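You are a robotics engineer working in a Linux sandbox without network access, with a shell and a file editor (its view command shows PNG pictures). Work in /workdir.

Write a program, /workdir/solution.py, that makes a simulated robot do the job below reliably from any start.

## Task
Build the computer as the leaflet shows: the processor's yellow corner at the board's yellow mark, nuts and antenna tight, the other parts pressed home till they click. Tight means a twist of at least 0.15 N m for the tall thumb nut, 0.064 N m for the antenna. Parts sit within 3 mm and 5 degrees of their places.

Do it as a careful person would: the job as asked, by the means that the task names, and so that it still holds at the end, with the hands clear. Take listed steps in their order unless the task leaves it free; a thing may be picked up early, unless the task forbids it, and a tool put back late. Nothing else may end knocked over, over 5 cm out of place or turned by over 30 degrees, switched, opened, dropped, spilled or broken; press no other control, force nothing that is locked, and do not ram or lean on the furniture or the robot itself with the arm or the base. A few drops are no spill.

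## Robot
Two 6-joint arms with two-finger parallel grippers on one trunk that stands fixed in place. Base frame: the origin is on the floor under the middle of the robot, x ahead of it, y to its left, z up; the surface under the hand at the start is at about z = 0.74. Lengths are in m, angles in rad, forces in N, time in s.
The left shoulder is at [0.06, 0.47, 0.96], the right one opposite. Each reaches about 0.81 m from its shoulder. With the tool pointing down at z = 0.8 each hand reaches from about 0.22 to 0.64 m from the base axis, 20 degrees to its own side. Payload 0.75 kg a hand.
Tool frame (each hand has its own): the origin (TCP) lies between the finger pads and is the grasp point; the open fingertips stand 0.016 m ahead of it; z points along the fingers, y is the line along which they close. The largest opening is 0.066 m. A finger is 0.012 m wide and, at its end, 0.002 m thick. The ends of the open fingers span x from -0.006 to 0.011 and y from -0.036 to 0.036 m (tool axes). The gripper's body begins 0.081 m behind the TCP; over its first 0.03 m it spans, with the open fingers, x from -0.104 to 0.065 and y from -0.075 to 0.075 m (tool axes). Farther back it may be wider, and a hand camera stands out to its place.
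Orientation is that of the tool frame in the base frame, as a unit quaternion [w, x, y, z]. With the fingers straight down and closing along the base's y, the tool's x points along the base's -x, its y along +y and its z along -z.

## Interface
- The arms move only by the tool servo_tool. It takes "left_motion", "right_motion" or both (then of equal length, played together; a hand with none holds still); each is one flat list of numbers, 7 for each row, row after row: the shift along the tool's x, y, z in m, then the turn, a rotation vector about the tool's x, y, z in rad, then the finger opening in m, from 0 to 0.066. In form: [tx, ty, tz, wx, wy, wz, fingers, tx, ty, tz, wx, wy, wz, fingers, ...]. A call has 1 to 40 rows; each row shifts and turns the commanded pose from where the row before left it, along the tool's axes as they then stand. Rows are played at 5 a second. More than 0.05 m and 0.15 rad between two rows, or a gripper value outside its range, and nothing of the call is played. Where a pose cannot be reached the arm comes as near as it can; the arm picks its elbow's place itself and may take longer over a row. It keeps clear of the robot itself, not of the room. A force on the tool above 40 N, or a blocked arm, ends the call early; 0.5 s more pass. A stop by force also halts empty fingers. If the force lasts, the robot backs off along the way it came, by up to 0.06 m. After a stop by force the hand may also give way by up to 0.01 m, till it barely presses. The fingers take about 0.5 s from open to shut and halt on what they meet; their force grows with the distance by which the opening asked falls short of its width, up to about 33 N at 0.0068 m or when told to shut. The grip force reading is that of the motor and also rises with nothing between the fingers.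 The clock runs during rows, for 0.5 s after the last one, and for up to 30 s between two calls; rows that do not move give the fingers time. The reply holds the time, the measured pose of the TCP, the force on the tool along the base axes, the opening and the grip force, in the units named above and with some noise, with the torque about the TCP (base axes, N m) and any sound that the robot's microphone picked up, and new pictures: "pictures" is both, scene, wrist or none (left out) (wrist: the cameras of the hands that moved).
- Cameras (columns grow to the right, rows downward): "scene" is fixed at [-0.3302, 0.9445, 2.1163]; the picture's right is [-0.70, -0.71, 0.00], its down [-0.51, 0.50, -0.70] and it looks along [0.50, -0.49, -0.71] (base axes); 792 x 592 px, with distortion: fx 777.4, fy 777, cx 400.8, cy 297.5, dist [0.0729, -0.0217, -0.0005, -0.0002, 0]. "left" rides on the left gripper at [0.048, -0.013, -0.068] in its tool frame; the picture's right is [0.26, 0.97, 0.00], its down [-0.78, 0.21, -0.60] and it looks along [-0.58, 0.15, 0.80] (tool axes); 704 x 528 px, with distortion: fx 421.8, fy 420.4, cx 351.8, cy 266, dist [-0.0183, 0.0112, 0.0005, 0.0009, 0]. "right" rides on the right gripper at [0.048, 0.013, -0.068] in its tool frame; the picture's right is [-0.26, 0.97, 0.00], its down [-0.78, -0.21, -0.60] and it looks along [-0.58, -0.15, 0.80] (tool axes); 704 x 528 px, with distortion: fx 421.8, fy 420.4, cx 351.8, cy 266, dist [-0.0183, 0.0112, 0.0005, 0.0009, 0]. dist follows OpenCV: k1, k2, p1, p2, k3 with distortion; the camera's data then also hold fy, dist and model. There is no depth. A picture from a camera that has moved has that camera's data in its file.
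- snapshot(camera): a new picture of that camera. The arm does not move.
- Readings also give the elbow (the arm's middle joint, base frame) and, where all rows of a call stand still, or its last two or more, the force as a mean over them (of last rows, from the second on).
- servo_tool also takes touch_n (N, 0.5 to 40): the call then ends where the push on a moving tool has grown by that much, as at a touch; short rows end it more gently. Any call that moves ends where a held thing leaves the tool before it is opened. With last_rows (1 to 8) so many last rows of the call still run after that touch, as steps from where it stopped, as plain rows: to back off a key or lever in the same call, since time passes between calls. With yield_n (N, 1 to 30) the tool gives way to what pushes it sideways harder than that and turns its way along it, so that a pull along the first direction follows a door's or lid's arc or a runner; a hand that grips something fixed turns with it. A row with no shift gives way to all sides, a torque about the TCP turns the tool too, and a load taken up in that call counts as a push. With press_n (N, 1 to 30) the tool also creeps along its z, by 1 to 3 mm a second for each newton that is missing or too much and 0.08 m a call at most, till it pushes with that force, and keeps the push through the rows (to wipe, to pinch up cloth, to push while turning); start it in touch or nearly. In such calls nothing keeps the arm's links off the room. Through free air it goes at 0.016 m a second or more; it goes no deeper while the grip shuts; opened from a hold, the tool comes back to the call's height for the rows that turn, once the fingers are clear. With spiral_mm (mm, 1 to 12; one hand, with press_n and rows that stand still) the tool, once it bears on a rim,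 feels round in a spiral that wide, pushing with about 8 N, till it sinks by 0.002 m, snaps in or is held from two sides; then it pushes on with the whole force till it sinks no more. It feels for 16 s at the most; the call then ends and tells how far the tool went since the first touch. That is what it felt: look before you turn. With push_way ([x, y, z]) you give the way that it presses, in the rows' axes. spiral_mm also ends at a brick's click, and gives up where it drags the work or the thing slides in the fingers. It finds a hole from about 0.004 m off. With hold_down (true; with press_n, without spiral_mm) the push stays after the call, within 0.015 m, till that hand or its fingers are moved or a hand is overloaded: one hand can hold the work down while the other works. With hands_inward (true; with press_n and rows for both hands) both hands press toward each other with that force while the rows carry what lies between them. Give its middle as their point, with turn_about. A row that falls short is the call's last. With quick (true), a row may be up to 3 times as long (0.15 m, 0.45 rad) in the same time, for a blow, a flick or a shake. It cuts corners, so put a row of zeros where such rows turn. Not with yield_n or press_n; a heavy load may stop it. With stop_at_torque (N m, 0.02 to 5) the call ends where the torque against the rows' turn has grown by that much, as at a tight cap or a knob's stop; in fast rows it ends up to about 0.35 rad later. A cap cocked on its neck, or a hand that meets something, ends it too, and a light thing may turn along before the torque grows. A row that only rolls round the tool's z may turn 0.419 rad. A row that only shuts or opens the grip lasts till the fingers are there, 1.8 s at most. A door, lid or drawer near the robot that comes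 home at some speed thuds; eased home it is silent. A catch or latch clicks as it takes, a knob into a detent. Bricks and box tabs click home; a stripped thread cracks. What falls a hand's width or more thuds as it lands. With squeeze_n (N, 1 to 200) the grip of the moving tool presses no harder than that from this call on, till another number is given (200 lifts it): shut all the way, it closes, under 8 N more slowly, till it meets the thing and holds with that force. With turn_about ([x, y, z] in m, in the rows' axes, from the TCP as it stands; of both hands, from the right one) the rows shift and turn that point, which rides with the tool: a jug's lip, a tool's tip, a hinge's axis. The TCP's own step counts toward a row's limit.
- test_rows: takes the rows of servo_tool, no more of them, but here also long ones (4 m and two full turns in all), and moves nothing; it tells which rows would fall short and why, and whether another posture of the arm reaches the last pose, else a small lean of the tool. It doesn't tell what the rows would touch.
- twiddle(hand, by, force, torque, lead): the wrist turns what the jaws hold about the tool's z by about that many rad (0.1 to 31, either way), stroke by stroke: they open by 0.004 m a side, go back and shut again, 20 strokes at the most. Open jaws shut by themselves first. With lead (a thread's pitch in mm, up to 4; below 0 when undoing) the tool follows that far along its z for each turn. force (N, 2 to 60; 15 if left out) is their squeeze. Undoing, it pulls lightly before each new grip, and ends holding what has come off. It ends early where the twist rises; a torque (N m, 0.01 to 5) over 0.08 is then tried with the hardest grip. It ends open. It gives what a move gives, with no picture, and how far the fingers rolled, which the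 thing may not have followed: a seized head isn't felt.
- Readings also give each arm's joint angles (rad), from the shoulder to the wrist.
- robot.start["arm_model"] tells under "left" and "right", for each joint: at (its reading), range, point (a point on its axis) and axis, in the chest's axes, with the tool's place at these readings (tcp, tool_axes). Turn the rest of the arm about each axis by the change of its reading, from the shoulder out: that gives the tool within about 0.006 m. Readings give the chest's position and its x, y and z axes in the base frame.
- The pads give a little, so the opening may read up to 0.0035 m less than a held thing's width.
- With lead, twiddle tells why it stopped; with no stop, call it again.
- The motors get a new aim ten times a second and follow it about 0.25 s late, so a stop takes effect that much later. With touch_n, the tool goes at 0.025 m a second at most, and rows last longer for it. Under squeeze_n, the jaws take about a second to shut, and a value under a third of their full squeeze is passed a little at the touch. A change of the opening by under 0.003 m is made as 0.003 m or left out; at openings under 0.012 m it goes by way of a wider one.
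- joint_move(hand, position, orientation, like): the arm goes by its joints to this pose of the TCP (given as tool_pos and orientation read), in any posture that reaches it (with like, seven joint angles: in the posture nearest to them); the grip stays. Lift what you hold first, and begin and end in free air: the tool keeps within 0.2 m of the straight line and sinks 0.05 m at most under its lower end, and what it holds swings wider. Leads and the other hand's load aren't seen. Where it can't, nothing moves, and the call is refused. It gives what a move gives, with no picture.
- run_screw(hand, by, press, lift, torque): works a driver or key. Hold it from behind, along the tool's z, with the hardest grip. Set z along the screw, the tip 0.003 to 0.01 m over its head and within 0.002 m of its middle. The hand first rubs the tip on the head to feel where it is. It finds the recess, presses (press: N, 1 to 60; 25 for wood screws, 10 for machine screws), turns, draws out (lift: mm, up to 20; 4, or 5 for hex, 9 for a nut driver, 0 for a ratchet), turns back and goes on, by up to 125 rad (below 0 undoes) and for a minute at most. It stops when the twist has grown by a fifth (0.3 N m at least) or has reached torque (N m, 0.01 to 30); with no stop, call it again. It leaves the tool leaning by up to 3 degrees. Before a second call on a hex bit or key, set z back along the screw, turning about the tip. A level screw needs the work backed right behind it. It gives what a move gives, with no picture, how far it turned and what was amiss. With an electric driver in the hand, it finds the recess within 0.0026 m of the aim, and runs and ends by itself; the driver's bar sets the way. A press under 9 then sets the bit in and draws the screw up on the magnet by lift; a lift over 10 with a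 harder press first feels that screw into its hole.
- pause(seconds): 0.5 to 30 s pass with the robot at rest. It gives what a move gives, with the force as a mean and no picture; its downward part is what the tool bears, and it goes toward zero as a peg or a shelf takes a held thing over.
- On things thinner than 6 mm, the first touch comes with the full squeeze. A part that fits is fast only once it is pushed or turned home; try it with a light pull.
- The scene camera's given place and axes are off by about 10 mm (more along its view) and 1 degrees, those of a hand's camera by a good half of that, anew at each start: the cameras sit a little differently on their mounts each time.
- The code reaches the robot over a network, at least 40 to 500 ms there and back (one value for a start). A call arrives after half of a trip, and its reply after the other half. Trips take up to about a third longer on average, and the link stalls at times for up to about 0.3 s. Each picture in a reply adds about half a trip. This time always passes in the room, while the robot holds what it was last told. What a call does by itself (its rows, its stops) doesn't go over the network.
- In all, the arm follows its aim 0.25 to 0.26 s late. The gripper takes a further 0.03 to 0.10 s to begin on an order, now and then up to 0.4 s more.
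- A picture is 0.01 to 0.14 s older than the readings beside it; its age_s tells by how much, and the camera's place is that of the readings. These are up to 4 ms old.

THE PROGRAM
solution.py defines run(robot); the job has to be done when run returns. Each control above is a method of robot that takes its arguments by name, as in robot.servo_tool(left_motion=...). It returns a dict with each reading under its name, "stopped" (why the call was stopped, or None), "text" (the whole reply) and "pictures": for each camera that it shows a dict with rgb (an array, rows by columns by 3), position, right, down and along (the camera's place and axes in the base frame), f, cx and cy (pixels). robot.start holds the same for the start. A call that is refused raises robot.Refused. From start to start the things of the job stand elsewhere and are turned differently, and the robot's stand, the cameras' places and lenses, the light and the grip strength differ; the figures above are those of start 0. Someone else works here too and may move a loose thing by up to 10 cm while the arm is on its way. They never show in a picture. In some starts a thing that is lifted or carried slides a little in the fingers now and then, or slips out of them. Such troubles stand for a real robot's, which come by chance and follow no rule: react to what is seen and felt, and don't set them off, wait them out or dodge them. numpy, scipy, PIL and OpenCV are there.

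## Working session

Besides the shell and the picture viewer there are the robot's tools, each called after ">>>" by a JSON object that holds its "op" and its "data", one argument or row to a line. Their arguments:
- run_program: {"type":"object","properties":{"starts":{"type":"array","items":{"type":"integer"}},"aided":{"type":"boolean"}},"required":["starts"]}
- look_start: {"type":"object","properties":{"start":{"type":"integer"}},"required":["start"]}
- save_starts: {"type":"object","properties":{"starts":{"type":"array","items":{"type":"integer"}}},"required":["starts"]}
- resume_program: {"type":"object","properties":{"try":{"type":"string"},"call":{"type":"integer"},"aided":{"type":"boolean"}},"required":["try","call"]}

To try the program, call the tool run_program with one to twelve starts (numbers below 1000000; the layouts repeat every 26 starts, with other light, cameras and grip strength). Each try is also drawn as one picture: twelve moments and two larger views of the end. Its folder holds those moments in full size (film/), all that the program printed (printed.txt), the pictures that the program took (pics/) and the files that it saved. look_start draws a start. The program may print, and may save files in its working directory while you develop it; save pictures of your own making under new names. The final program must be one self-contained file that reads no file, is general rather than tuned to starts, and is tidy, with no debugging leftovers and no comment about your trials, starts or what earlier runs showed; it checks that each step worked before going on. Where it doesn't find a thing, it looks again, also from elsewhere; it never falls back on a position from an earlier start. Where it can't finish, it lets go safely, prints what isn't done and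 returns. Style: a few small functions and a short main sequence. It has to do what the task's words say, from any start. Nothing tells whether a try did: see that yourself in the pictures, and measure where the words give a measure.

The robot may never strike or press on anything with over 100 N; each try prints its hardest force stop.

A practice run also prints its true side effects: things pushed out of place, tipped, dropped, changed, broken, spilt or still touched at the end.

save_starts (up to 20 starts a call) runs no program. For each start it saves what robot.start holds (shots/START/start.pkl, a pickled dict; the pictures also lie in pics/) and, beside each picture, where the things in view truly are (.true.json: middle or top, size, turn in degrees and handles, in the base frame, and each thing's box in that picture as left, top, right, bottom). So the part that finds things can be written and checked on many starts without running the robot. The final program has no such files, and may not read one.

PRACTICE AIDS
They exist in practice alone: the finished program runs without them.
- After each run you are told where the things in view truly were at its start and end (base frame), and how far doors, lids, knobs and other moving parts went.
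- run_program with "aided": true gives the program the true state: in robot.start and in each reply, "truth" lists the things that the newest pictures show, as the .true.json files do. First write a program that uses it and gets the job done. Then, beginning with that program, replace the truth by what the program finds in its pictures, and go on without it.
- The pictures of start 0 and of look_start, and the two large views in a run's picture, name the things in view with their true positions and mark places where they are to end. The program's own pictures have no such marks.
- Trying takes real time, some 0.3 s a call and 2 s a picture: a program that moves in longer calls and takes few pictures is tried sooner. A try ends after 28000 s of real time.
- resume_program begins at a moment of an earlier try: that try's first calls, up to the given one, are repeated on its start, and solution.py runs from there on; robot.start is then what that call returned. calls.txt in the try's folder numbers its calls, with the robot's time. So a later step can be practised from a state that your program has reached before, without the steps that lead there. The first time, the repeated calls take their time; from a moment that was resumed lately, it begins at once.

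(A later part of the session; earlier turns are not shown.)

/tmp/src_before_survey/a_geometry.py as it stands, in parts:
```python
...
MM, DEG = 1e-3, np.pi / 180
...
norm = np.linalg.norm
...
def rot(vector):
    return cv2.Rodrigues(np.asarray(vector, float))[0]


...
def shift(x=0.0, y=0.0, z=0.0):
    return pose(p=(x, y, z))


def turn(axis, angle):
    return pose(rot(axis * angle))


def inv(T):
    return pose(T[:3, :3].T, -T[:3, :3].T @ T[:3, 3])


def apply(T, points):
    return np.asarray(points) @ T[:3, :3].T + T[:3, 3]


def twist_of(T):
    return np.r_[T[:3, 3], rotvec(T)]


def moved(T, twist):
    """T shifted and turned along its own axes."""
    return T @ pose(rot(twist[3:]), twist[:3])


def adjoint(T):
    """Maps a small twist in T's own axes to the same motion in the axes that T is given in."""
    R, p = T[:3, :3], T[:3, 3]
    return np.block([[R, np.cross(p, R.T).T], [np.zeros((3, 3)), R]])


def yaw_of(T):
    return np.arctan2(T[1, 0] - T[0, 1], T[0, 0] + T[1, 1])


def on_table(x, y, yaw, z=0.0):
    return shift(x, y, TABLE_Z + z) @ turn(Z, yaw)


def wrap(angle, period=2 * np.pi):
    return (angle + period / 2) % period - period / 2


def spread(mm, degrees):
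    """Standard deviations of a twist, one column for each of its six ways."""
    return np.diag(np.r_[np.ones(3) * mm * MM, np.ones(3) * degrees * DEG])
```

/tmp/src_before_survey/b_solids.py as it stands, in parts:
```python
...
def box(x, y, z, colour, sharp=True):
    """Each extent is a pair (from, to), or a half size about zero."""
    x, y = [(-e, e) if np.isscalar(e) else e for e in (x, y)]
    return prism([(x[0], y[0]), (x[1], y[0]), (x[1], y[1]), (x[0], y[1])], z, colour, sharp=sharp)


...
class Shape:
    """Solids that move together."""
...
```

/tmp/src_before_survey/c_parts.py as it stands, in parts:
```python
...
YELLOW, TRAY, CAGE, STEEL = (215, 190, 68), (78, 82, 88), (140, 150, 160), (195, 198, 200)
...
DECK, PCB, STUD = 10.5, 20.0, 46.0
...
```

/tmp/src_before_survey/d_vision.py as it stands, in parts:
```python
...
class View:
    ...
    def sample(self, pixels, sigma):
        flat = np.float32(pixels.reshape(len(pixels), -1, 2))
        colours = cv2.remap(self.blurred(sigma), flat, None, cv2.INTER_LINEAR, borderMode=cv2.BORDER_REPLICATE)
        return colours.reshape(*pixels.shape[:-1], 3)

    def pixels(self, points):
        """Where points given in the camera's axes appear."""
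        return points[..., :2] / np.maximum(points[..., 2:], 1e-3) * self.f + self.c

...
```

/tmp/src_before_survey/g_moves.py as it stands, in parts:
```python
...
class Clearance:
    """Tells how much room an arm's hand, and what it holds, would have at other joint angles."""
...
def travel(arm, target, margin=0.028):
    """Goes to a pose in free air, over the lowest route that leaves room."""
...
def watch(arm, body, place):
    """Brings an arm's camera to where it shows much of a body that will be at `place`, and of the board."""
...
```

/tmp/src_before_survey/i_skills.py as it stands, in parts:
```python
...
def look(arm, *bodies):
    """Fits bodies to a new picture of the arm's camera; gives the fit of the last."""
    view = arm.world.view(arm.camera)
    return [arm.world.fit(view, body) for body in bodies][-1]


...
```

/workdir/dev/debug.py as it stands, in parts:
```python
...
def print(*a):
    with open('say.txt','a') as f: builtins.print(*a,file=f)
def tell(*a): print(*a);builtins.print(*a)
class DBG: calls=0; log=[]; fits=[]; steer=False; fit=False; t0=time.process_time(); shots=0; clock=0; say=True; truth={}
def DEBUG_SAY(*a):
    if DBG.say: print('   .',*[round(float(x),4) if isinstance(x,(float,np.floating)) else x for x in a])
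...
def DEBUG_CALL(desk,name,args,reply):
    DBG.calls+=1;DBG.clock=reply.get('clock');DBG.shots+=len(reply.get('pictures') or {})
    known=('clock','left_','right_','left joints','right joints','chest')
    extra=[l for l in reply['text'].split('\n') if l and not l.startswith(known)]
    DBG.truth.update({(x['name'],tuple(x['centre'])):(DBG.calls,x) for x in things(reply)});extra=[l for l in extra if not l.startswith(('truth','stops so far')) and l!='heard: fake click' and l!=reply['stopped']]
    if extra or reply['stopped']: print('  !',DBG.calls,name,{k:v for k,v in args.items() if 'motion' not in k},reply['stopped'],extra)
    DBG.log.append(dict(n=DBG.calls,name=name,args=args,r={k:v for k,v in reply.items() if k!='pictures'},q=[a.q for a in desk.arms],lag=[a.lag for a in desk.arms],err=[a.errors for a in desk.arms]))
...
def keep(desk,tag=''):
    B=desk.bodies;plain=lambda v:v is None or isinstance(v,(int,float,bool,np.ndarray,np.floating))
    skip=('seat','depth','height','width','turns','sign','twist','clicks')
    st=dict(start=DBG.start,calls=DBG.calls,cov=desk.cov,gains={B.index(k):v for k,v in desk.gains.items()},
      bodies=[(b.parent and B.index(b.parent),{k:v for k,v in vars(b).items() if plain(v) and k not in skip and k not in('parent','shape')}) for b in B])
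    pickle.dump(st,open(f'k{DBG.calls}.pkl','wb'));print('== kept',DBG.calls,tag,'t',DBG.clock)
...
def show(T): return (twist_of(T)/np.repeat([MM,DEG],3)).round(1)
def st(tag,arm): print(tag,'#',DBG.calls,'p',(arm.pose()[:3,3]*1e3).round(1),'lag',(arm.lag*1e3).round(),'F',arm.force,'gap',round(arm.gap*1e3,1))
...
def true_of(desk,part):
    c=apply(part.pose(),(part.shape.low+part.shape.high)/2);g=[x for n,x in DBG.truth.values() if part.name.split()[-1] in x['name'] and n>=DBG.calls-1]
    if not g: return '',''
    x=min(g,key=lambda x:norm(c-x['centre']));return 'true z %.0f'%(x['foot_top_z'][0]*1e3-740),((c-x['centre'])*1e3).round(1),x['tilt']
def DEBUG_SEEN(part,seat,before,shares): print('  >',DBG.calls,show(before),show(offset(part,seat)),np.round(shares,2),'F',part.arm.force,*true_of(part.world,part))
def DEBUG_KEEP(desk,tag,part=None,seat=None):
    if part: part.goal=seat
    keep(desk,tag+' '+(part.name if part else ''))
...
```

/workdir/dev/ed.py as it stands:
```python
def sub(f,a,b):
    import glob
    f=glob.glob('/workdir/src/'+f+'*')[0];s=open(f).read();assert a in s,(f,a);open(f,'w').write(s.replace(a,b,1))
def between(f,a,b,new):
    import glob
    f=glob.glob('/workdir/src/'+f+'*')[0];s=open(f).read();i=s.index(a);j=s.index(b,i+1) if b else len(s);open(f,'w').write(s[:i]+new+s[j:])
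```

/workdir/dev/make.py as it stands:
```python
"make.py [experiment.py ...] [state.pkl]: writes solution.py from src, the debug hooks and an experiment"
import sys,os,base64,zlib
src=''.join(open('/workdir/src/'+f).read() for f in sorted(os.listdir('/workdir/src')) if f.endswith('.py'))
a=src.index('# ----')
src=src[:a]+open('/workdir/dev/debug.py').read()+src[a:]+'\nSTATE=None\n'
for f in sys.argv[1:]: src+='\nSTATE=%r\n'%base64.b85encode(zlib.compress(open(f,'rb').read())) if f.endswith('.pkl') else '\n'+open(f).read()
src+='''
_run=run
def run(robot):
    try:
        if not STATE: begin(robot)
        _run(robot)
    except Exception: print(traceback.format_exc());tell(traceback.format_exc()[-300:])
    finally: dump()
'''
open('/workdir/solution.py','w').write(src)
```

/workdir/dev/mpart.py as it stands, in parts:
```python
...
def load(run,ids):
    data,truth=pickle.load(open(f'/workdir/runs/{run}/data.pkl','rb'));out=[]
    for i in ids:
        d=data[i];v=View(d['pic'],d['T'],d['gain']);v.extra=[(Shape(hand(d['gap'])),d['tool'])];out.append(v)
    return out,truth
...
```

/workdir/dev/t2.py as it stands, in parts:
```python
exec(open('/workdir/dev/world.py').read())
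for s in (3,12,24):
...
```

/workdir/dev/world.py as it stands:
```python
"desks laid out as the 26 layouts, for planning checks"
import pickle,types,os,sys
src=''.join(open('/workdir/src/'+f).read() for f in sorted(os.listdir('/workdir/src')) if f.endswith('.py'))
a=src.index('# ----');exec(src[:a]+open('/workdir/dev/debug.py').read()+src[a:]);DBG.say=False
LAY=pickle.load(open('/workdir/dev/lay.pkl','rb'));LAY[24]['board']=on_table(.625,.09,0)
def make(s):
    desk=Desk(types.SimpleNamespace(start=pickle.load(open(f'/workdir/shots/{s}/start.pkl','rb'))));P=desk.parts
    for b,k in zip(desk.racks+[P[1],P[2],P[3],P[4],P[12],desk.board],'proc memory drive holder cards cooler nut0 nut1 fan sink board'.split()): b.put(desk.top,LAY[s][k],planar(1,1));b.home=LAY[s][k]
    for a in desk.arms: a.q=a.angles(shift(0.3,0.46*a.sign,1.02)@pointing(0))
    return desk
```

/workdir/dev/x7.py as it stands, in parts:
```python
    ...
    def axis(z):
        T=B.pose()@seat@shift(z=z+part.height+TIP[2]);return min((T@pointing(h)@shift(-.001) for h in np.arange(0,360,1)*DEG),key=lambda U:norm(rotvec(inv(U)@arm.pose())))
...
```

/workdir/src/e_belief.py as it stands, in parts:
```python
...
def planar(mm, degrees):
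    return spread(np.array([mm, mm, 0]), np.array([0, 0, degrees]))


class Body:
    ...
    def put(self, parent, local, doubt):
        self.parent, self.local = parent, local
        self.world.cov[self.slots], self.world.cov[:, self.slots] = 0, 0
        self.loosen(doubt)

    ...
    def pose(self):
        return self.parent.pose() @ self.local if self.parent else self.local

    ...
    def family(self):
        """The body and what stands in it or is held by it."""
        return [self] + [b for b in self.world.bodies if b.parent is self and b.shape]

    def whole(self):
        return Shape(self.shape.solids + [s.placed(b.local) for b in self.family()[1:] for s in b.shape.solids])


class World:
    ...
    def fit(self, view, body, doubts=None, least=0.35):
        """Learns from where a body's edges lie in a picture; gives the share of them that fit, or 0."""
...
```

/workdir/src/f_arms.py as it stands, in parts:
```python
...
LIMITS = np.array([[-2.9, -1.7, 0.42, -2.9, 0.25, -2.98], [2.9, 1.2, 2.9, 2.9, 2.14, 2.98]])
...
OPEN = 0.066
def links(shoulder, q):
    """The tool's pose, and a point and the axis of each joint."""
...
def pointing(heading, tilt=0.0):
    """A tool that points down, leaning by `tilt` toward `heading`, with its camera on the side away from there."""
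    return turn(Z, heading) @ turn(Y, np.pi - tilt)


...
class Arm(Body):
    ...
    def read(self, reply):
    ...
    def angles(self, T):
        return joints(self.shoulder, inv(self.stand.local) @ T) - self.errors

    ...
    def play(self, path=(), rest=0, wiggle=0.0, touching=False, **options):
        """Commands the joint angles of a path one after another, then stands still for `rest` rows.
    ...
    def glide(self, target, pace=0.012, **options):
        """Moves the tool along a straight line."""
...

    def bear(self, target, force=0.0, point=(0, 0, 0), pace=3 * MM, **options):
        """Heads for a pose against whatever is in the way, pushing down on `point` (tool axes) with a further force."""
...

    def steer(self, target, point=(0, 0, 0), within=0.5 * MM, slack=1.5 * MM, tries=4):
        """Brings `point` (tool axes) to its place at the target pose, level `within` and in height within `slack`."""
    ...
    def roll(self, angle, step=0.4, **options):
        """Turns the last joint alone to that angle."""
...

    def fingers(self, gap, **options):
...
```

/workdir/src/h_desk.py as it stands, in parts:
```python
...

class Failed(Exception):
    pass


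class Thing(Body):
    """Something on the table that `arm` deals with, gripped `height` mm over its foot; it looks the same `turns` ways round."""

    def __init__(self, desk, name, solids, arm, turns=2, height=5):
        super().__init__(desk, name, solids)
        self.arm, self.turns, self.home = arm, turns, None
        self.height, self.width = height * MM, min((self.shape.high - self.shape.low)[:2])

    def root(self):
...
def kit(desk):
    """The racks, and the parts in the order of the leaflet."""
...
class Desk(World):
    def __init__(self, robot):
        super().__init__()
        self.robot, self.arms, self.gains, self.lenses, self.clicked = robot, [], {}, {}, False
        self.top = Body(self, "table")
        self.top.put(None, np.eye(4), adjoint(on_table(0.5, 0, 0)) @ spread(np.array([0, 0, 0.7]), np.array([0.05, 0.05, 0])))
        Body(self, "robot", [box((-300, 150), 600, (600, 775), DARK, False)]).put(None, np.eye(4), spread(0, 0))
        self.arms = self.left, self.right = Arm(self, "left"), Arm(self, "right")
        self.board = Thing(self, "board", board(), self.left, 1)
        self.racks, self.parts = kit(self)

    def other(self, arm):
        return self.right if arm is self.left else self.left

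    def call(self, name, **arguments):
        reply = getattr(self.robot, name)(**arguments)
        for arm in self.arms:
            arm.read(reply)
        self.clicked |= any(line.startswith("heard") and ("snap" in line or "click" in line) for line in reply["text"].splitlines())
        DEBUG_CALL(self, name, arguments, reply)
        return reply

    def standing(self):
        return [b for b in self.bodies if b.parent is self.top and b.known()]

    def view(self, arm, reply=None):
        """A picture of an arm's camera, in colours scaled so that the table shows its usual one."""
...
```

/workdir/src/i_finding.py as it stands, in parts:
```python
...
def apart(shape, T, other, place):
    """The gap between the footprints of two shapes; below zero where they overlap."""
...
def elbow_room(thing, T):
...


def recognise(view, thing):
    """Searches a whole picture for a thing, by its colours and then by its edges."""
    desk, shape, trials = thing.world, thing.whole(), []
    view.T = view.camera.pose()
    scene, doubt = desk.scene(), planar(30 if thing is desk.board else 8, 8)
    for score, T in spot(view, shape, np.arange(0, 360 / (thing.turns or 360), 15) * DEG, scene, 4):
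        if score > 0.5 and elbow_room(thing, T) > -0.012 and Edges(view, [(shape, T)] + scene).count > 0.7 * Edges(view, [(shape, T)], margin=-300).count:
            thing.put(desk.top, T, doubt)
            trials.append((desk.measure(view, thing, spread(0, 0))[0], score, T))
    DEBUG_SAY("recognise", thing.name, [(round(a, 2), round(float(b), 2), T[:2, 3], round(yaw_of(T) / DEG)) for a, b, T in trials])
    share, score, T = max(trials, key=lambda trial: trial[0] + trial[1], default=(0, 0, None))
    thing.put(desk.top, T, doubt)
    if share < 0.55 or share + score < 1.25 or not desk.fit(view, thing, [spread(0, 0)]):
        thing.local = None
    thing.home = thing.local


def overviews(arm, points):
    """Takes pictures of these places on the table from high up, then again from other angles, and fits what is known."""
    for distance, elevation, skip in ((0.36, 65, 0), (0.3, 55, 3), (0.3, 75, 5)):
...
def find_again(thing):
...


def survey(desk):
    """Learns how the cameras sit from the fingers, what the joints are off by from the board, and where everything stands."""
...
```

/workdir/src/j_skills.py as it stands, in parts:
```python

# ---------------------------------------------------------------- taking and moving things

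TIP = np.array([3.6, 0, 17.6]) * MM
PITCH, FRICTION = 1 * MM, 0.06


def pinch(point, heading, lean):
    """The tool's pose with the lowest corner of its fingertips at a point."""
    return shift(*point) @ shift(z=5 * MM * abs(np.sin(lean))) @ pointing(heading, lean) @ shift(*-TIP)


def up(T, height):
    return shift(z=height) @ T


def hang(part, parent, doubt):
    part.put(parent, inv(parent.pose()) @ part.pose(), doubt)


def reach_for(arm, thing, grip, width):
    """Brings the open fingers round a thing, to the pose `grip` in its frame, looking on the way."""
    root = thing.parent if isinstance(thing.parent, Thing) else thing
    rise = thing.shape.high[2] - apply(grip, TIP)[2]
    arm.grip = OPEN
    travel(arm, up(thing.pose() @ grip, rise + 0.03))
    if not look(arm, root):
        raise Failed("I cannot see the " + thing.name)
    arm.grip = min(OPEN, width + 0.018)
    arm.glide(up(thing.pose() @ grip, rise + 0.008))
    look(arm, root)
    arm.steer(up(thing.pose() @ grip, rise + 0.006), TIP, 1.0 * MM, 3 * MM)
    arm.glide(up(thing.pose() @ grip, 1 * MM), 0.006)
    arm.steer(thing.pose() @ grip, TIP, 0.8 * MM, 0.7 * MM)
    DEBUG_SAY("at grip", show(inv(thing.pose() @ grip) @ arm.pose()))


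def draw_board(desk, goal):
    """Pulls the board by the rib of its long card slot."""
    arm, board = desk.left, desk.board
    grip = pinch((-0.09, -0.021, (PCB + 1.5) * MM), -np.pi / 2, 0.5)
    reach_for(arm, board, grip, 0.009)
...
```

```bash
cd /workdir && python3 - <<'EOF'
exec(open('/workdir/dev/ed.py').read())
import os
sub('h','''        self.height, self.width = height * MM, min((self.shape.high - self.shape.low)[:2])
''','''        self.height = height * MM
        self.section = np.concatenate([s.corners for s in solids if s.corners[:, 2].max() > self.height - 3 * MM])
        self.width = np.ptp(self.section, axis=0)[:2].min()
''')
sub('h','''class Failed(Exception):
    pass
''','''class Failed(Exception):
    pass


class Lost(Failed):
    """A thing is not where it was thought to be."""

    def __init__(self, thing):
        super().__init__("I have lost the " + thing.name)
        self.thing = thing
''')
sub('h','''        DEBUG_CALL(self, name, arguments, reply)
''','''        DEBUG_CALL(self, name, arguments, reply)
        for part in self.parts:
            if part.parent is part.arm and part.arm.gap < max(part.width - 0.006, 0.002):
                raise Lost(part)
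''')
sub('h','''        self.racks, self.parts = kit(self)
''','''        self.racks, self.parts = kit(self)
        self.chip_stand, self.holder = self.racks[0], self.racks[3]
''')
sub('i','''    if share < 0.55 or share + score < 1.25 or not desk.fit(view, thing, [spread(0, 0)]):
        thing.local = None
    thing.home = thing.local
''','''    if share < 0.55 or share + score < 1.25 or not desk.fit(view, thing, [spread(0, 0)]):
        thing.local = None
    elif thing is desk.chip_stand:
        thing.put(desk.top, thing.local @ yellow_corner(view, desk.parts[0]), doubt)
        desk.fit(view, thing)
    thing.home = thing.local
''')
sub('i','def recognise(','''def yellow_corner(view, chip):
    """The quarter turns that bring the processor's yellow corner to where a picture shows it."""
    quarters = [turn(Z, k * np.pi / 2) for k in range(4)]
    marks = np.array([apply(inv(view.camera.pose()) @ chip.pose() @ T, np.array([-11.5, 11.5, 6]) * MM) for T in quarters])
    DEBUG_SAY("yellow", view.sample(view.pixels(marks), 1.0)[:, 0] @ (1, 1, -2) if 0 else view.sample(view.pixels(marks), 1.0) @ (1, 1, -2))
    return quarters[np.argmax(view.sample(view.pixels(marks), 1.0) @ (1, 1, -2))]


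def recognise(''')
sub('i','view.sample(view.pixels(marks), 1.0)[:, 0] @ (1, 1, -2) if 0 else ','')
os.remove('/workdir/src/j_skills.py')
open('/workdir/src/j_taking.py','w').write('''

# ---------------------------------------------------------------- taking and moving things

TIP = np.array([3.6, 0, 17.6]) * MM


def pinch(point, heading, lean):
    """The tool's pose with the lowest corner of its fingertips at a point."""
    return shift(*point) @ shift(z=5 * MM * abs(np.sin(lean))) @ pointing(heading, lean) @ shift(*-TIP)


def up(T, height):
    return shift(z=height) @ T


def hang(part, parent, doubt):
    part.put(parent, inv(parent.pose()) @ part.pose(), doubt)


def grips(thing, at_end=False):
    """The poses of the tool, in a thing's frame, that hold it across its narrow way, with their lean."""
    for heading in np.arange(0, 360, 90 if thing.turns else 30) * DEG:
        along, across, _ = (thing.section @ rot(Z * heading)).T
        if np.ptp(across) < thing.width + MM:
            point = rot(Z * heading) @ ((along.min() + 7 * MM) * at_end, (across.min() + across.max()) / 2, thing.height)
            for lean in np.arange(-35, 66, 5) * DEG:
                yield pinch(point, heading, lean) @ shift(TIP[0] * (not thing.turns)), lean


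def seats(part):
    count = part.turns or 12
    return [part.seat @ turn(Z, 2 * np.pi * k / count) for k in range(count)]


def strain(arm, T, lift):
    """Grows as the arm nears the ends of its joints at a pose or over it; infinite beyond them."""
    q = np.array([arm.angles(T), arm.angles(up(T, lift))])
    spare = np.minimum(q - LIMITS[0], LIMITS[1] - q).min(0)
    return np.sum(np.maximum(0, 1 - spare / 0.6) ** 2) + 0.05 * abs(q[0, 5]) if spare.min() > 0 else np.inf


def plan(part):
    """The best grip and seat with which the arm has reach and room at both ends, or None."""
    arm, board, options = part.arm, part.world.board, []
    for grip, lean in grips(part):
        cost = strain(arm, part.pose() @ grip, 0.06) + lean ** 2
        options += [(cost + strain(arm, board.pose() @ seat @ grip, 0.05), grip, seat) for seat in seats(part) if cost < np.inf]
    room = options and Clearance(arm, [part], min(OPEN, part.width + 0.012))
    for cost, grip, seat in sorted(options, key=lambda option: option[0]):
        if cost < np.inf and min(room(arm.angles(T @ grip)) for T in (part.pose(), board.pose() @ seat)) > -2 * MM:
            return grip, seat


def reach_for(thing, grip, opening):
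    """Brings the open fingers round a thing, to the pose `grip` in its frame, looking on the way."""
    arm, root = thing.arm, thing.root()
    tip = apply(thing.pose() @ grip, TIP)[2]
    rise = apply(thing.pose(), thing.shape.high)[2] - tip
    arm.grip = OPEN
    travel(arm, up(thing.pose() @ grip, apply(root.pose(), root.whole().high)[2] - tip + 0.03))
    if look(arm, root) < 0.45:
        raise Lost(root)
    arm.grip = min(OPEN, opening)
    arm.glide(up(thing.pose() @ grip, rise + 0.008))
    if not look(arm, root):
        raise Lost(root)
    arm.steer(up(thing.pose() @ grip, rise + 0.006), TIP, 1.0 * MM, 3 * MM)
    arm.glide(up(thing.pose() @ grip, 1 * MM), 0.006)
    arm.steer(thing.pose() @ grip, TIP, 0.8 * MM, 0.7 * MM)
    DEBUG_SAY("at grip", show(inv(thing.pose() @ grip) @ arm.pose()))


def shut_on(thing, width):
    thing.arm.fingers(0)
    thing.arm.play(rest=2)
    st("shut", thing.arm)
    if not -0.0045 < thing.arm.gap - width < 0.003 or thing.arm.gap < 0.002:
        raise Failed("the fingers have missed the " + thing.name)


def pick(part, grip):
    arm = part.arm
    reach_for(part, grip, part.width + 0.018)
    shut_on(part, part.width)
    held = moved(grip, twist_of(inv(part.pose() @ grip) @ arm.pose()) * (1, 0, 1, 0, 1, 0))
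    part.put(arm, inv(held), adjoint(held) @ spread(np.array([1.0, 0.5, 1.0]), np.array([1, 1.5, 1])))
    arm.glide(up(arm.pose(), 0.04), 0.005)
    before = part.local
    share = look(arm, part)
    DEBUG_SAY("in hand", share, show(inv(before) @ part.local), "grip", show(inv(grip) @ inv(part.local)))


def drag(thing, hold, goal):
    """Takes a thing along over the table, the tool at `hold` in its frame; the command runs ahead till it follows."""
    arm, target = thing.arm, goal @ hold
    way = (target - arm.pose())[:3, 3]
    for _ in range(25):
        step = twist_of(inv(arm.pose()) @ target)
        if (target - arm.pose())[:3, 3] @ way < 0.006 * norm(way) and abs(yaw_of(target @ inv(arm.pose()))) < 4 * DEG:
            break
        step[:3] /= max(1, norm(step[:3]) / 0.025)
        step[3:] /= max(1, norm(step[3:]) / 0.15)
        ahead = moved(arm.pose(), step)
        ahead[2, 3] = target[2, 3]
        aim = arm.q + arm.lag
        arm.play(np.linspace(aim, aim + arm.angles(ahead) - arm.q, 6)[1:], rest=1, touching=True)
        st("drag", arm)
    arm.bear(arm.pose())
    there = arm.pose() @ inv(hold)
    thing.put(thing.world.top, on_table(*there[:2, 3], yaw_of(there)), planar(4, 3))


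def slide(thing, handle, goal, grip, width, skew=0.0):
    """Draws a thing to a goal by a handle; fingers that come `skew` to the handle turn it as they shut."""
    arm, point = thing.arm, apply(grip, TIP)
    reach_for(handle, shift(*point) @ turn(Z, skew) @ shift(*-point) @ grip, width + 0.018 + 0.04 * abs(skew))
    shut_on(handle, width)
    drag(thing, inv(thing.pose()) @ handle.pose() @ grip, goal)
    arm.fingers(width + 0.014)
    arm.glide(up(arm.pose(), thing.whole().high[2] - point[2] + 0.02))
    if not look(arm, thing):
        raise Lost(thing)
    DEBUG_SAY("slid", thing.name, show(inv(goal) @ thing.pose()), "from home", show(inv(thing.home) @ thing.pose()))


def move(thing, goal):
    """Slides a light thing to a goal, by the best hold on it or on the nearest card in it."""
    arm, options = thing.arm, []
    handle = thing if thing.width < OPEN else thing.family()[-1]
    for (grip, lean), cost in [(grip, 0.3 * at_end) for at_end in (0, 1) for grip in grips(handle, at_end)]:
        point = apply(grip, TIP)
        cost += lean ** 2 + strain(arm, goal @ inv(thing.pose()) @ handle.pose() @ grip, 0.05)
        for skew in np.array([0, 10, -10, 16, -16, 25, -25]) * DEG if cost < np.inf else ():
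            T = handle.pose() @ shift(*point) @ turn(Z, skew) @ shift(*-point) @ grip
            options.append((cost + strain(arm, T, 0.05) + 6 * skew ** 2, T, grip, skew))
    for cost, T, grip, skew in sorted(options, key=lambda option: option[0]):
        if cost < np.inf and Clearance(arm, gap=min(OPEN, handle.width + 0.018 + 0.04 * abs(skew)))(arm.angles(T)) > 1.5 * MM:
            DEBUG_SAY("move", thing.name, cost, show(grip @ turn(Y, np.pi)), skew / DEG, show(inv(thing.home) @ goal))
            return slide(thing, handle, goal, grip, handle.width, skew)
    raise Failed("I cannot get hold of the " + thing.name)


def astray(thing, T):
    """How far a pose is from a thing's home; 1 is as far as it may be left."""
    return np.hypot(norm((T - thing.home)[:2, 3]) / 0.04, wrap(yaw_of(T) - yaw_of(thing.home)) / (25 * DEG))


def places(thing, xs, ys, angles):
    """Poses round a thing's home that it can slide to without meeting others, the nearest first."""
    start = thing.pose()
    least = min(0.008, elbow_room(thing, start) - 0.002)
    goals = [shift(x, y) @ thing.home @ turn(Z, angle * DEG) for x, y, angle in itertools.product(xs, ys, angles)]
    for goal in sorted(goals, key=lambda T: astray(thing, T)):
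        if all(elbow_room(thing, moved(start, twist_of(inv(start) @ goal) * k / 6)) > least for k in range(1, 7)):
            yield goal


def bring_near(part):
    """Slides a part, or its rack, to where the arm can take it; with its last part a rack goes back as far as it can."""
    root = part.root()

    def within_reach(T):
        here, root.local = root.local, shift(0.01) @ T
        found = plan(part)
        root.local = here
        return found

    if plan(part) and not (root.family()[1:] == [part] and root is not part.world.holder and astray(root, root.pose()) > 1):
        return
    goals = places(root, np.arange(0, -0.09, -0.02), (0, 0.03 * part.arm.sign), range(-60, 61, 6))
    goal = next(filter(within_reach, goals), None)
    if goal is not None:
        move(root, goal)


def draw_board(desk):
    """Pulls the board, by the rib of its long card slot, till the hands can point straight down at its seats."""
    board, holder = desk.board, desk.holder
    for pull in np.arange(0, 0.3, 0.01):
        goal = shift(-pull) @ board.pose()
        if all(part.arm.angles(up(goal @ part.seat, 0.085) @ pointing(0))[2] > 0.72 for part in desk.parts if part.twist or not part.rack and part.arm is desk.right):
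            break
    if pull < 0.015:
        return
    swept = Shape([box((board.shape.low[0] / MM - 10, (board.shape.high[0] + pull) / MM), np.array([board.shape.low[1], board.shape.high[1]]) / MM, (0, 1), TRAY)])
    if apart(swept, goal, holder.shape, holder.pose()) < 0.006:
        aside = places(holder, (0, -0.03, 0.03), np.arange(0, -0.2, -0.01), (0, 20, -20))
        move(holder, next((T for T in aside if apart(swept, goal, holder.shape, T) > 0.012 and T[0, 3] > 0.25), holder.pose()))
        park(desk.right)
    slide(board, board, goal, pinch((-0.09, -0.021, (PCB + 1.5) * MM), -np.pi / 2, 0.5), 0.009)


def put_back(desk):
    """Where the holder had to make way for the board, pushes the board home with the fingertips and slides the holder after it."""
    arm, board, holder = desk.left, desk.board, desk.holder
    if astray(holder, holder.pose()) < 1:
        return
    touch = pinch((board.shape.low[0] - 0.003, -0.032, 1.5 * MM), 0, 0.45)
    arm.grip = OPEN
    travel(arm, board.pose() @ shift(-0.012, 0, 0.05) @ touch)
    look(arm, board)
    arm.glide(board.pose() @ shift(-0.012, 0, 0.003) @ touch, 0.006)
    arm.steer(board.pose() @ shift(-0.008) @ touch, TIP, 2 * MM, MM)
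    drag(board, touch, board.home)
    arm.glide(shift(-0.03, 0, 0.05) @ arm.pose())
    look(arm, board)
    park(arm)
    move(holder, next(places(holder, (0, -0.01, -0.02), (0, -0.01, -0.02), [0]), holder.pose()))
''')
sub('j',' or not part.rack and part.arm is desk.right):',' or part.name == "heat sink"):')
open('/workdir/src/k_fitting.py','w').write('''

# ---------------------------------------------------------------- putting parts in

PITCH, FRICTION = 1 * MM, 0.06


def over(part, seat, height):
    """The tool's pose with the part that far over its seat."""
    return up(part.world.board.pose() @ seat, height) @ inv(part.local)


def offset(part, seat):
    return inv(part.world.board.pose() @ seat) @ part.pose()


def inspect(part, seat):
    """Looks at a part and the board with both hands' cameras; gives the part's height over its seat."""
    desk = part.world
    before = offset(part, seat)
    near = [arm for arm in (part.arm, desk.other(part.arm)) if norm((arm.camera.pose() - part.pose())[:3, 3]) < 0.35]
    shares = [look(arm, desk.board, part) for arm in near]
    DEBUG_SEEN(part, seat, before, shares)
    if not any(shares):
        raise Failed("I have lost sight of the " + part.name)
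    return offset(part, seat)[2, 3]


def inside(part, seat):
    """Tells whether a part that was set down has gone below the rim of its seat."""
    height, aside = inspect(part, seat), norm(offset(part, seat)[:2, 3])
    if part.depth > 4 * MM:
        return height < part.depth - 1.5 * MM
    return height < part.depth - 1.2 * MM or part.clicks and aside < 0.8 * MM or part.world.clicked


def enter(part, seat, attempt):
    """Lines the held part up with its seat and lowers it in; where it lands on the rim, feels for the way in."""
    arm, foot = part.arm, part.local[:3, 3]
    arm.glide(over(part, seat, part.depth + 0.004), 0.006)
    for height in (2.5 * MM, 1.5 * MM):
        inspect(part, seat)
        arm.steer(over(part, seat, part.depth + height), foot, 0.35 * MM, 0.8 * MM)
    arm.bear(over(part, seat, max(0, part.depth - 5 * MM)), 3, foot)
    if inside(part, seat):
        return True
    if norm(offset(part, seat)[:2, 3]) > 2 * MM or not attempt and not part.clicks:
        return False
    arm.play(rest=10, press_n=9, spiral_mm=2 + attempt / 3, push_way=[float(v) for v in -arm.pose()[2, :3]])
    return inside(part, seat)


def press(part, seat):
    """Pushes a part down its seat, and harder and harder till it clicks; tells whether it is home."""
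    arm, foot = part.arm, part.local[:3, 3]
    for _ in range(6):
        if offset(part, seat)[2, 3] > 7 * MM:
            arm.bear(over(part, seat, offset(part, seat)[2, 3] - 5 * MM), 4, foot)
            inspect(part, seat)
    for force in (5, 11, 17, 22, 27, 32) if part.clicks else [5]:
        if not part.world.clicked:
            arm.bear(over(part, seat, 0), force, foot)
            st("press %d" % force, arm)
    return part.world.clicked if part.clicks else inspect(part, seat) < 1.5 * MM


def regrip(arm, part, seat, height):
    """Opens, winds the wrist back and grips a screwed part again, round its axis."""
    arm.bear(arm.pose())
    arm.fingers(part.width + 0.01)
    arm.roll(-2.7, rest=1)
    top = arm.world.board.pose() @ seat @ shift(z=height + part.height + TIP[2]) @ pointing(0)
    arm.steer(top @ turn(Z, yaw_of(inv(top) @ arm.pose())) @ shift(-MM), TIP * Z, 0.6 * MM, MM)
    arm.fingers(0)


def tighten(arm, twist):
    """Turns on in small steps; tells whether the wrist felt more than that twist."""
    felt = [0.0]
    while len(felt) < 12 and sorted(felt + [0.0])[-2] < 1.4 * twist + FRICTION:
        reply = arm.roll(arm.q[5] + arm.lag[5] + 0.45 * twist, rest=3, touching=True)
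        felt.append(-links(arm.shoulder, arm.q)[0][:3, 2] @ reply[arm.name + "_torque"])
    DEBUG_SAY("twists", np.round(felt, 2), arm.gap)
    return sorted(felt)[-2] > twist + FRICTION


def screw(part, seat):
    """Runs a part down its thread, stroke by stroke, until the wrist feels the twist that it needs."""
    arm, height, stalled = part.arm, offset(part, seat)[2, 3], False
    park(arm.world.other(arm))
    hang(part, arm.world.board, spread(1, 1))
    for _ in range(20):
        regrip(arm, part, seat, height)
        start, reply = arm.q[5], arm.roll(2.7, stop_at_torque=0.7 * part.twist, rest=1)
        height = max(0.0, height - (arm.q[5] - start) / (2 * np.pi) * PITCH)
        DEBUG_SAY("stroke", arm.q[5] - start, height, arm.gap, true_of(arm.world, part)[:1])
        if reply["stopped"] and stalled and arm.q[5] - start < 2 and tighten(arm, part.twist):
            part.put(arm.world.board, seat, spread(0.5, 0.5))
            return True
        stalled = bool(reply["stopped"])
    raise Failed("the " + part.name + " does not get tight")


def let_go(part):
    arm = part.arm
    arm.bear(arm.pose())
    hang(part, arm.world.board, spread(0.7, 1))
    arm.fingers(min(OPEN, part.width + 0.012))
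    arm.glide(up(arm.pose(), part.shape.high[2] - part.height + 0.02))


def mount(part, seat):
    arm, desk = part.arm, part.world
    travel(arm, over(part, seat, part.depth + 0.025))
    watch(desk.other(arm), part, up(desk.board.pose() @ seat, part.depth))
    inspect(part, seat)
    desk.clicked = False
    if not any(enter(part, seat, attempt) and (screw if part.twist else press)(part, seat) for attempt in range(7)):
        raise Failed("the " + part.name + " does not go in")
    let_go(part)
    inspect(part, seat)
    park(desk.other(arm))
''')
open('/workdir/src/l_main.py','w').write('''

# ---------------------------------------------------------------- the job

def install(part):
    bring_near(part)
    found = plan(part)
    if not found:
        raise Failed("I cannot reach the " + part.name)
    grip, seat = found
    DEBUG_SAY("plan", show(grip @ turn(Y, np.pi)), yaw_of(seat) / DEG, *[part.arm.angles(T @ grip).round(2) for T in (part.pose(), part.world.board.pose() @ seat)])
    pick(part, grip)
    DEBUG_KEEP(part.world, "picked", part, seat)
    mount(part, seat)
    part.done = True
    DEBUG_KEEP(part.world, "placed", part, seat)


def withdraw(arm):
    arm.bear(arm.pose())
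    arm.fingers(min(OPEN, arm.gap + 0.014))
    arm.glide(up(arm.pose(), 0.06))


def persist(desk, step, *arguments):
    """Does a step; after a mishap, gets the hands clear, looks again and starts the step anew."""
    for tries_left in (2, 1, 0):
        try:
            return step(*arguments)
        except Failed as mishap:
            DEBUG_TELL("mishap", mishap)
            if not tries_left or any(part.parent in desk.arms for part in desk.parts):
                raise
            for arm in desk.arms:
                withdraw(arm)
            if isinstance(mishap, Lost):
                find_again(mishap.thing)


def build(desk):
    for part in desk.parts:
        if not part.done:
            DEBUG_SAY("=====", part.name)
            park(desk.other(part.arm))
            persist(desk, install, part)
    park(desk.right)
    persist(desk, put_back, desk)
    park(desk.right)


def run(robot):
    desk = Desk(robot)
    survey(desk)
    DEBUG_KEEP(desk, "surveyed")
    persist(desk, draw_board, desk)
    DEBUG_KEEP(desk, "drawn")
    build(desk)
''')
s=open('/workdir/dev/debug.py').read()
s+='''def DEBUG_TELL(*a): tell(DBG.calls,*a)
'''
s=s.replace("skip=('seat',","skip=('section','seat',")
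open('/workdir/dev/debug.py','w').write(s)
EOF
cat > dev/t.py <<'EOF'
exec(open('/workdir/dev/world.py').read())
LAY[24]['board']=pickle.load(open('/workdir/runs/025_start50/k46.pkl','rb'))['bodies'][8][1]['local'] if 0 else LAY[24]['board']
P_=__builtins__.print
def slide(thing,handle,goal,grip,width,skew=0):
    out.append('[%s %s ln%.0f sk%.0f p%s]'%(thing.name[:6],show(inv(thing.home)@goal)[[0,1,5]].astype(int),np.arccos(-grip[2,2])/DEG,skew/DEG,(apply(grip,TIP)[:2]*1e3).astype(int)) if thing.name!='board' else '[%.2f]'%goal[0,3]);thing.local=goal
park=lambda a:None
for s in map(int,sys.argv[1:]):
    d=make(s);L,R=d.arms;B=d.board;out=[];t=time.time()
    try:
        draw_board(d)
        for p in d.parts:
            bring_near(p);r=plan(p)
            if r: g,seat=r;out.append('%.0f'%(np.arccos(-g[2,2])/DEG));p.put(B,seat,spread(0,0))
            else: out.append('XX');p.put(B,p.seat,spread(0,0))
    except Failed as e: out.append(str(e))
    P_('%2d'%s,*out,round(time.time()-t))
EOF
python3 - <<'EOF'
import pickle,numpy as np,glob
k=pickle.load(open(glob.glob('/workdir/runs/025_start50/k*.pkl')[0],'rb'))
for p,b in k['bodies']:
    if b.get('home') is not None: print(b['local'][:2,3].round(3),end=' ')
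EOF
```

```text
[0.579 0.139] [0.67  0.309] [0.513 0.391] [ 0.502 -0.137] [ 0.273 -0.045] [ 0.624 -0.237] [0.781 0.392] [0.574 0.542] [0.625 0.484] [0.721 0.532] [ 0.384 -0.243] 
```

```bash
cd /workdir && sed -i 's/on_table(.625,.09,0)/on_table(.575,.14,0)/' dev/world.py && sed -i '2d' dev/t.py && (python3 dev/t.py $(seq 0 12) > /tmp/a.txt 2>&1 & python3 dev/t.py $(seq 13 25) > /tmp/b.txt 2>&1; wait; cat /tmp/a.txt /tmp/b.txt | tr -s ' ')
```

```text
 0 [0.45] 30 40 15 0 15 15 0 15 0 20 15 0 10 0 [card r [-19 -1 -12] ln35 sk-10 p[0 0]] 45 30 2
 1 [0.44] 25 20 10 5 15 5 0 5 0 30 20 5 10 0 [card r [ 0 0 -12] ln25 sk-10 p[ 0 -43]] 45 35 3
 2 [holder [ 4 -49 0] ln5 sk0 p[0 0]] [0.45] 20 35 15 10 40 15 0 15 0 20 15 0 10 0 [card r [ 0 0 -12] ln30 sk-10 p[ 0 -43]] 45 30 3
 3 [holder [-21 -45 0] ln10 sk0 p[0 0]] [0.40] 15 [cooler [-16 11 18] ln50 sk16 p[ 0 21]] 45 15 5 25 15 5 20 5 5 0 5 0 5 [card r [-19 4 -12] ln20 sk-10 p[0 0]] 25 15 3
 4 [0.45] 35 25 15 5 15 10 0 15 0 20 10 5 10 0 35 25 3
 5 [0.40] 20 20 10 0 20 15 0 20 0 5 0 5 0 0 [card r [-18 8 -24] ln0 sk0 p[0 0]] 30 [card r [0 0 0] ln0 sk0 p[0 0]] 5 3
 6 [0.40] 25 15 15 0 10 15 5 20 0 5 5 5 0 0 [card r [ 0 0 -6] ln20 sk0 p[0 0]] 35 20 3
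 7 [0.45] 30 25 15 0 30 10 5 15 5 20 10 0 0 0 [card r [-35 18 -24] ln10 sk10 p[0 0]] 30 [card r [-17 9 -6] ln5 sk0 p[0 0]] 25 3
 8 [holder [-24 -26 0] ln5 sk0 p[0 0]] [0.44] 35 20 5 5 15 10 10 15 10 25 20 5 10 5 [card r [-19 5 -30] ln35 sk-25 p[0 0]] 45 [card r [-19 5 -18] ln30 sk0 p[ 0 -43]] 35 3
 9 [0.45] 35 55 15 0 20 15 5 15 5 20 15 5 10 0 [card r [-19 2 -24] ln35 sk-16 p[0 0]] 40 [card r [ 0 0 -12] ln30 sk0 p[ 0 -43]] 30 3
10 [holder [ 14 -58 0] ln5 sk0 p[0 0]] [0.45] 25 10 10 0 15 10 5 15 5 30 20 5 10 0 45 35 3
11 [holder [ 0 -20 0] ln5 sk0 p[0 0]] [0.40] 15 15 15 0 25 15 0 20 0 5 0 0 5 0 [card r [-20 0 -6] ln20 sk-10 p[0 0]] 30 15 3
12 [0.44] 15 [cooler [-16 11 -12] ln45 sk-10 p[-21 0]] 45 15 5 25 15 5 20 5 15 10 5 5 0 45 30 3
13 [holder [ 25 -42 0] ln5 sk0 p[0 0]] [0.40] 30 35 15 10 40 15 0 20 0 10 5 0 0 0 [card r [-19 -1 -12] ln30 sk-10 p[0 0]] 35 20 2
14 [holder [ 20 -77 -20] ln5 sk0 p[0 0]] [0.40] 20 35 10 0 15 15 0 20 0 5 0 0 0 5 [card r [-18 6 -30] ln25 sk-16 p[0 0]] 30 [card r [-18 6 -6] ln15 sk0 p[0 0]] 15 3
15 [0.40] 25 20 15 5 40 15 5 20 5 15 10 5 0 0 [card r [ 0 0 -36] ln45 sk-25 p[0 0]] 55 [card r [-22 -28 -18] ln30 sk0 p[ 0 -43]] 30 3
16 [0.44] 50 25 0 5 25 5 0 5 0 30 20 5 15 0 [card r [ 0 0 -12] ln30 sk-10 p[0 0]] 45 35 3
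17 [holder [-19 -46 0] ln5 sk0 p[0 0]] [0.45] 10 50 15 10 20 15 10 20 5 20 15 0 15 0 [card r [ 0 0 -12] ln25 sk-10 p[0 0]] 35 25 3
18 [holder [ 6 -18 0] ln5 sk0 p[0 0]] [0.45] 20 30 15 10 30 10 0 15 0 20 15 5 5 0 [card r [-19 -2 -12] ln30 sk-10 p[ 0 -43]] 40 30 2
19 [0.45] 10 15 10 0 15 10 5 10 5 30 20 5 15 0 [card r [ 0 0 -12] ln25 sk-10 p[0 0]] 40 35 3
20 [holder [ 25 -43 -20] ln5 sk0 p[0 0]] [0.45] 20 45 15 10 40 15 0 20 0 15 10 5 5 0 [card r [ 0 0 -12] ln25 sk-10 p[0 0]] 40 25 2
21 [0.45] 25 20 10 0 15 10 0 15 0 20 15 0 5 0 [card r [-20 1 -12] ln35 sk-10 p[0 0]] 40 30 3
22 [holder [ 7 -29 0] ln5 sk0 p[0 0]] [0.44] 30 15 10 5 40 10 5 10 5 30 20 5 10 0 [card r [ 0 0 -6] ln30 sk-10 p[ 0 -43]] 45 35 3
23 [holder [-20 -66 0] ln10 sk0 p[0 0]] [0.40] 20 20 15 5 35 15 0 20 0 10 5 5 0 5 [card r [-20 0 -36] ln45 sk-25 p[0 0]] 55 [card r [-20 0 -24] ln35 sk0 p[ 0 -43]] 35 3
24 [holder [-24 -31 20] ln5 sk0 p[0 0]] [0.44] 20 [cooler [-16 11 -12] ln45 sk-10 p[-21 0]] 45 10 5 30 5 0 5 0 30 20 10 15 5 40 35 3
25 [holder [ -7 -29 0] ln5 sk0 p[0 0]] [0.44] 40 25 10 5 25 5 0 5 0 25 20 5 15 0 [card r [-19 6 -24] ln30 sk-16 p[0 0]] 45 [card r [-19 6 -6] ln25 sk0 p[0 0]] 35 3
```

```bash
cd /workdir && sed -i 's/steer=False; fit=False;/steer=False; fit=True;/' dev/debug.py && python3 dev/make.py && python3 -m pyflakes solution.py 2>/dev/null | grep -v "redefinition\|imported" | head; python3 -c "import ast;ast.parse(open('solution.py').read())"
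```

```text
(no output)
```

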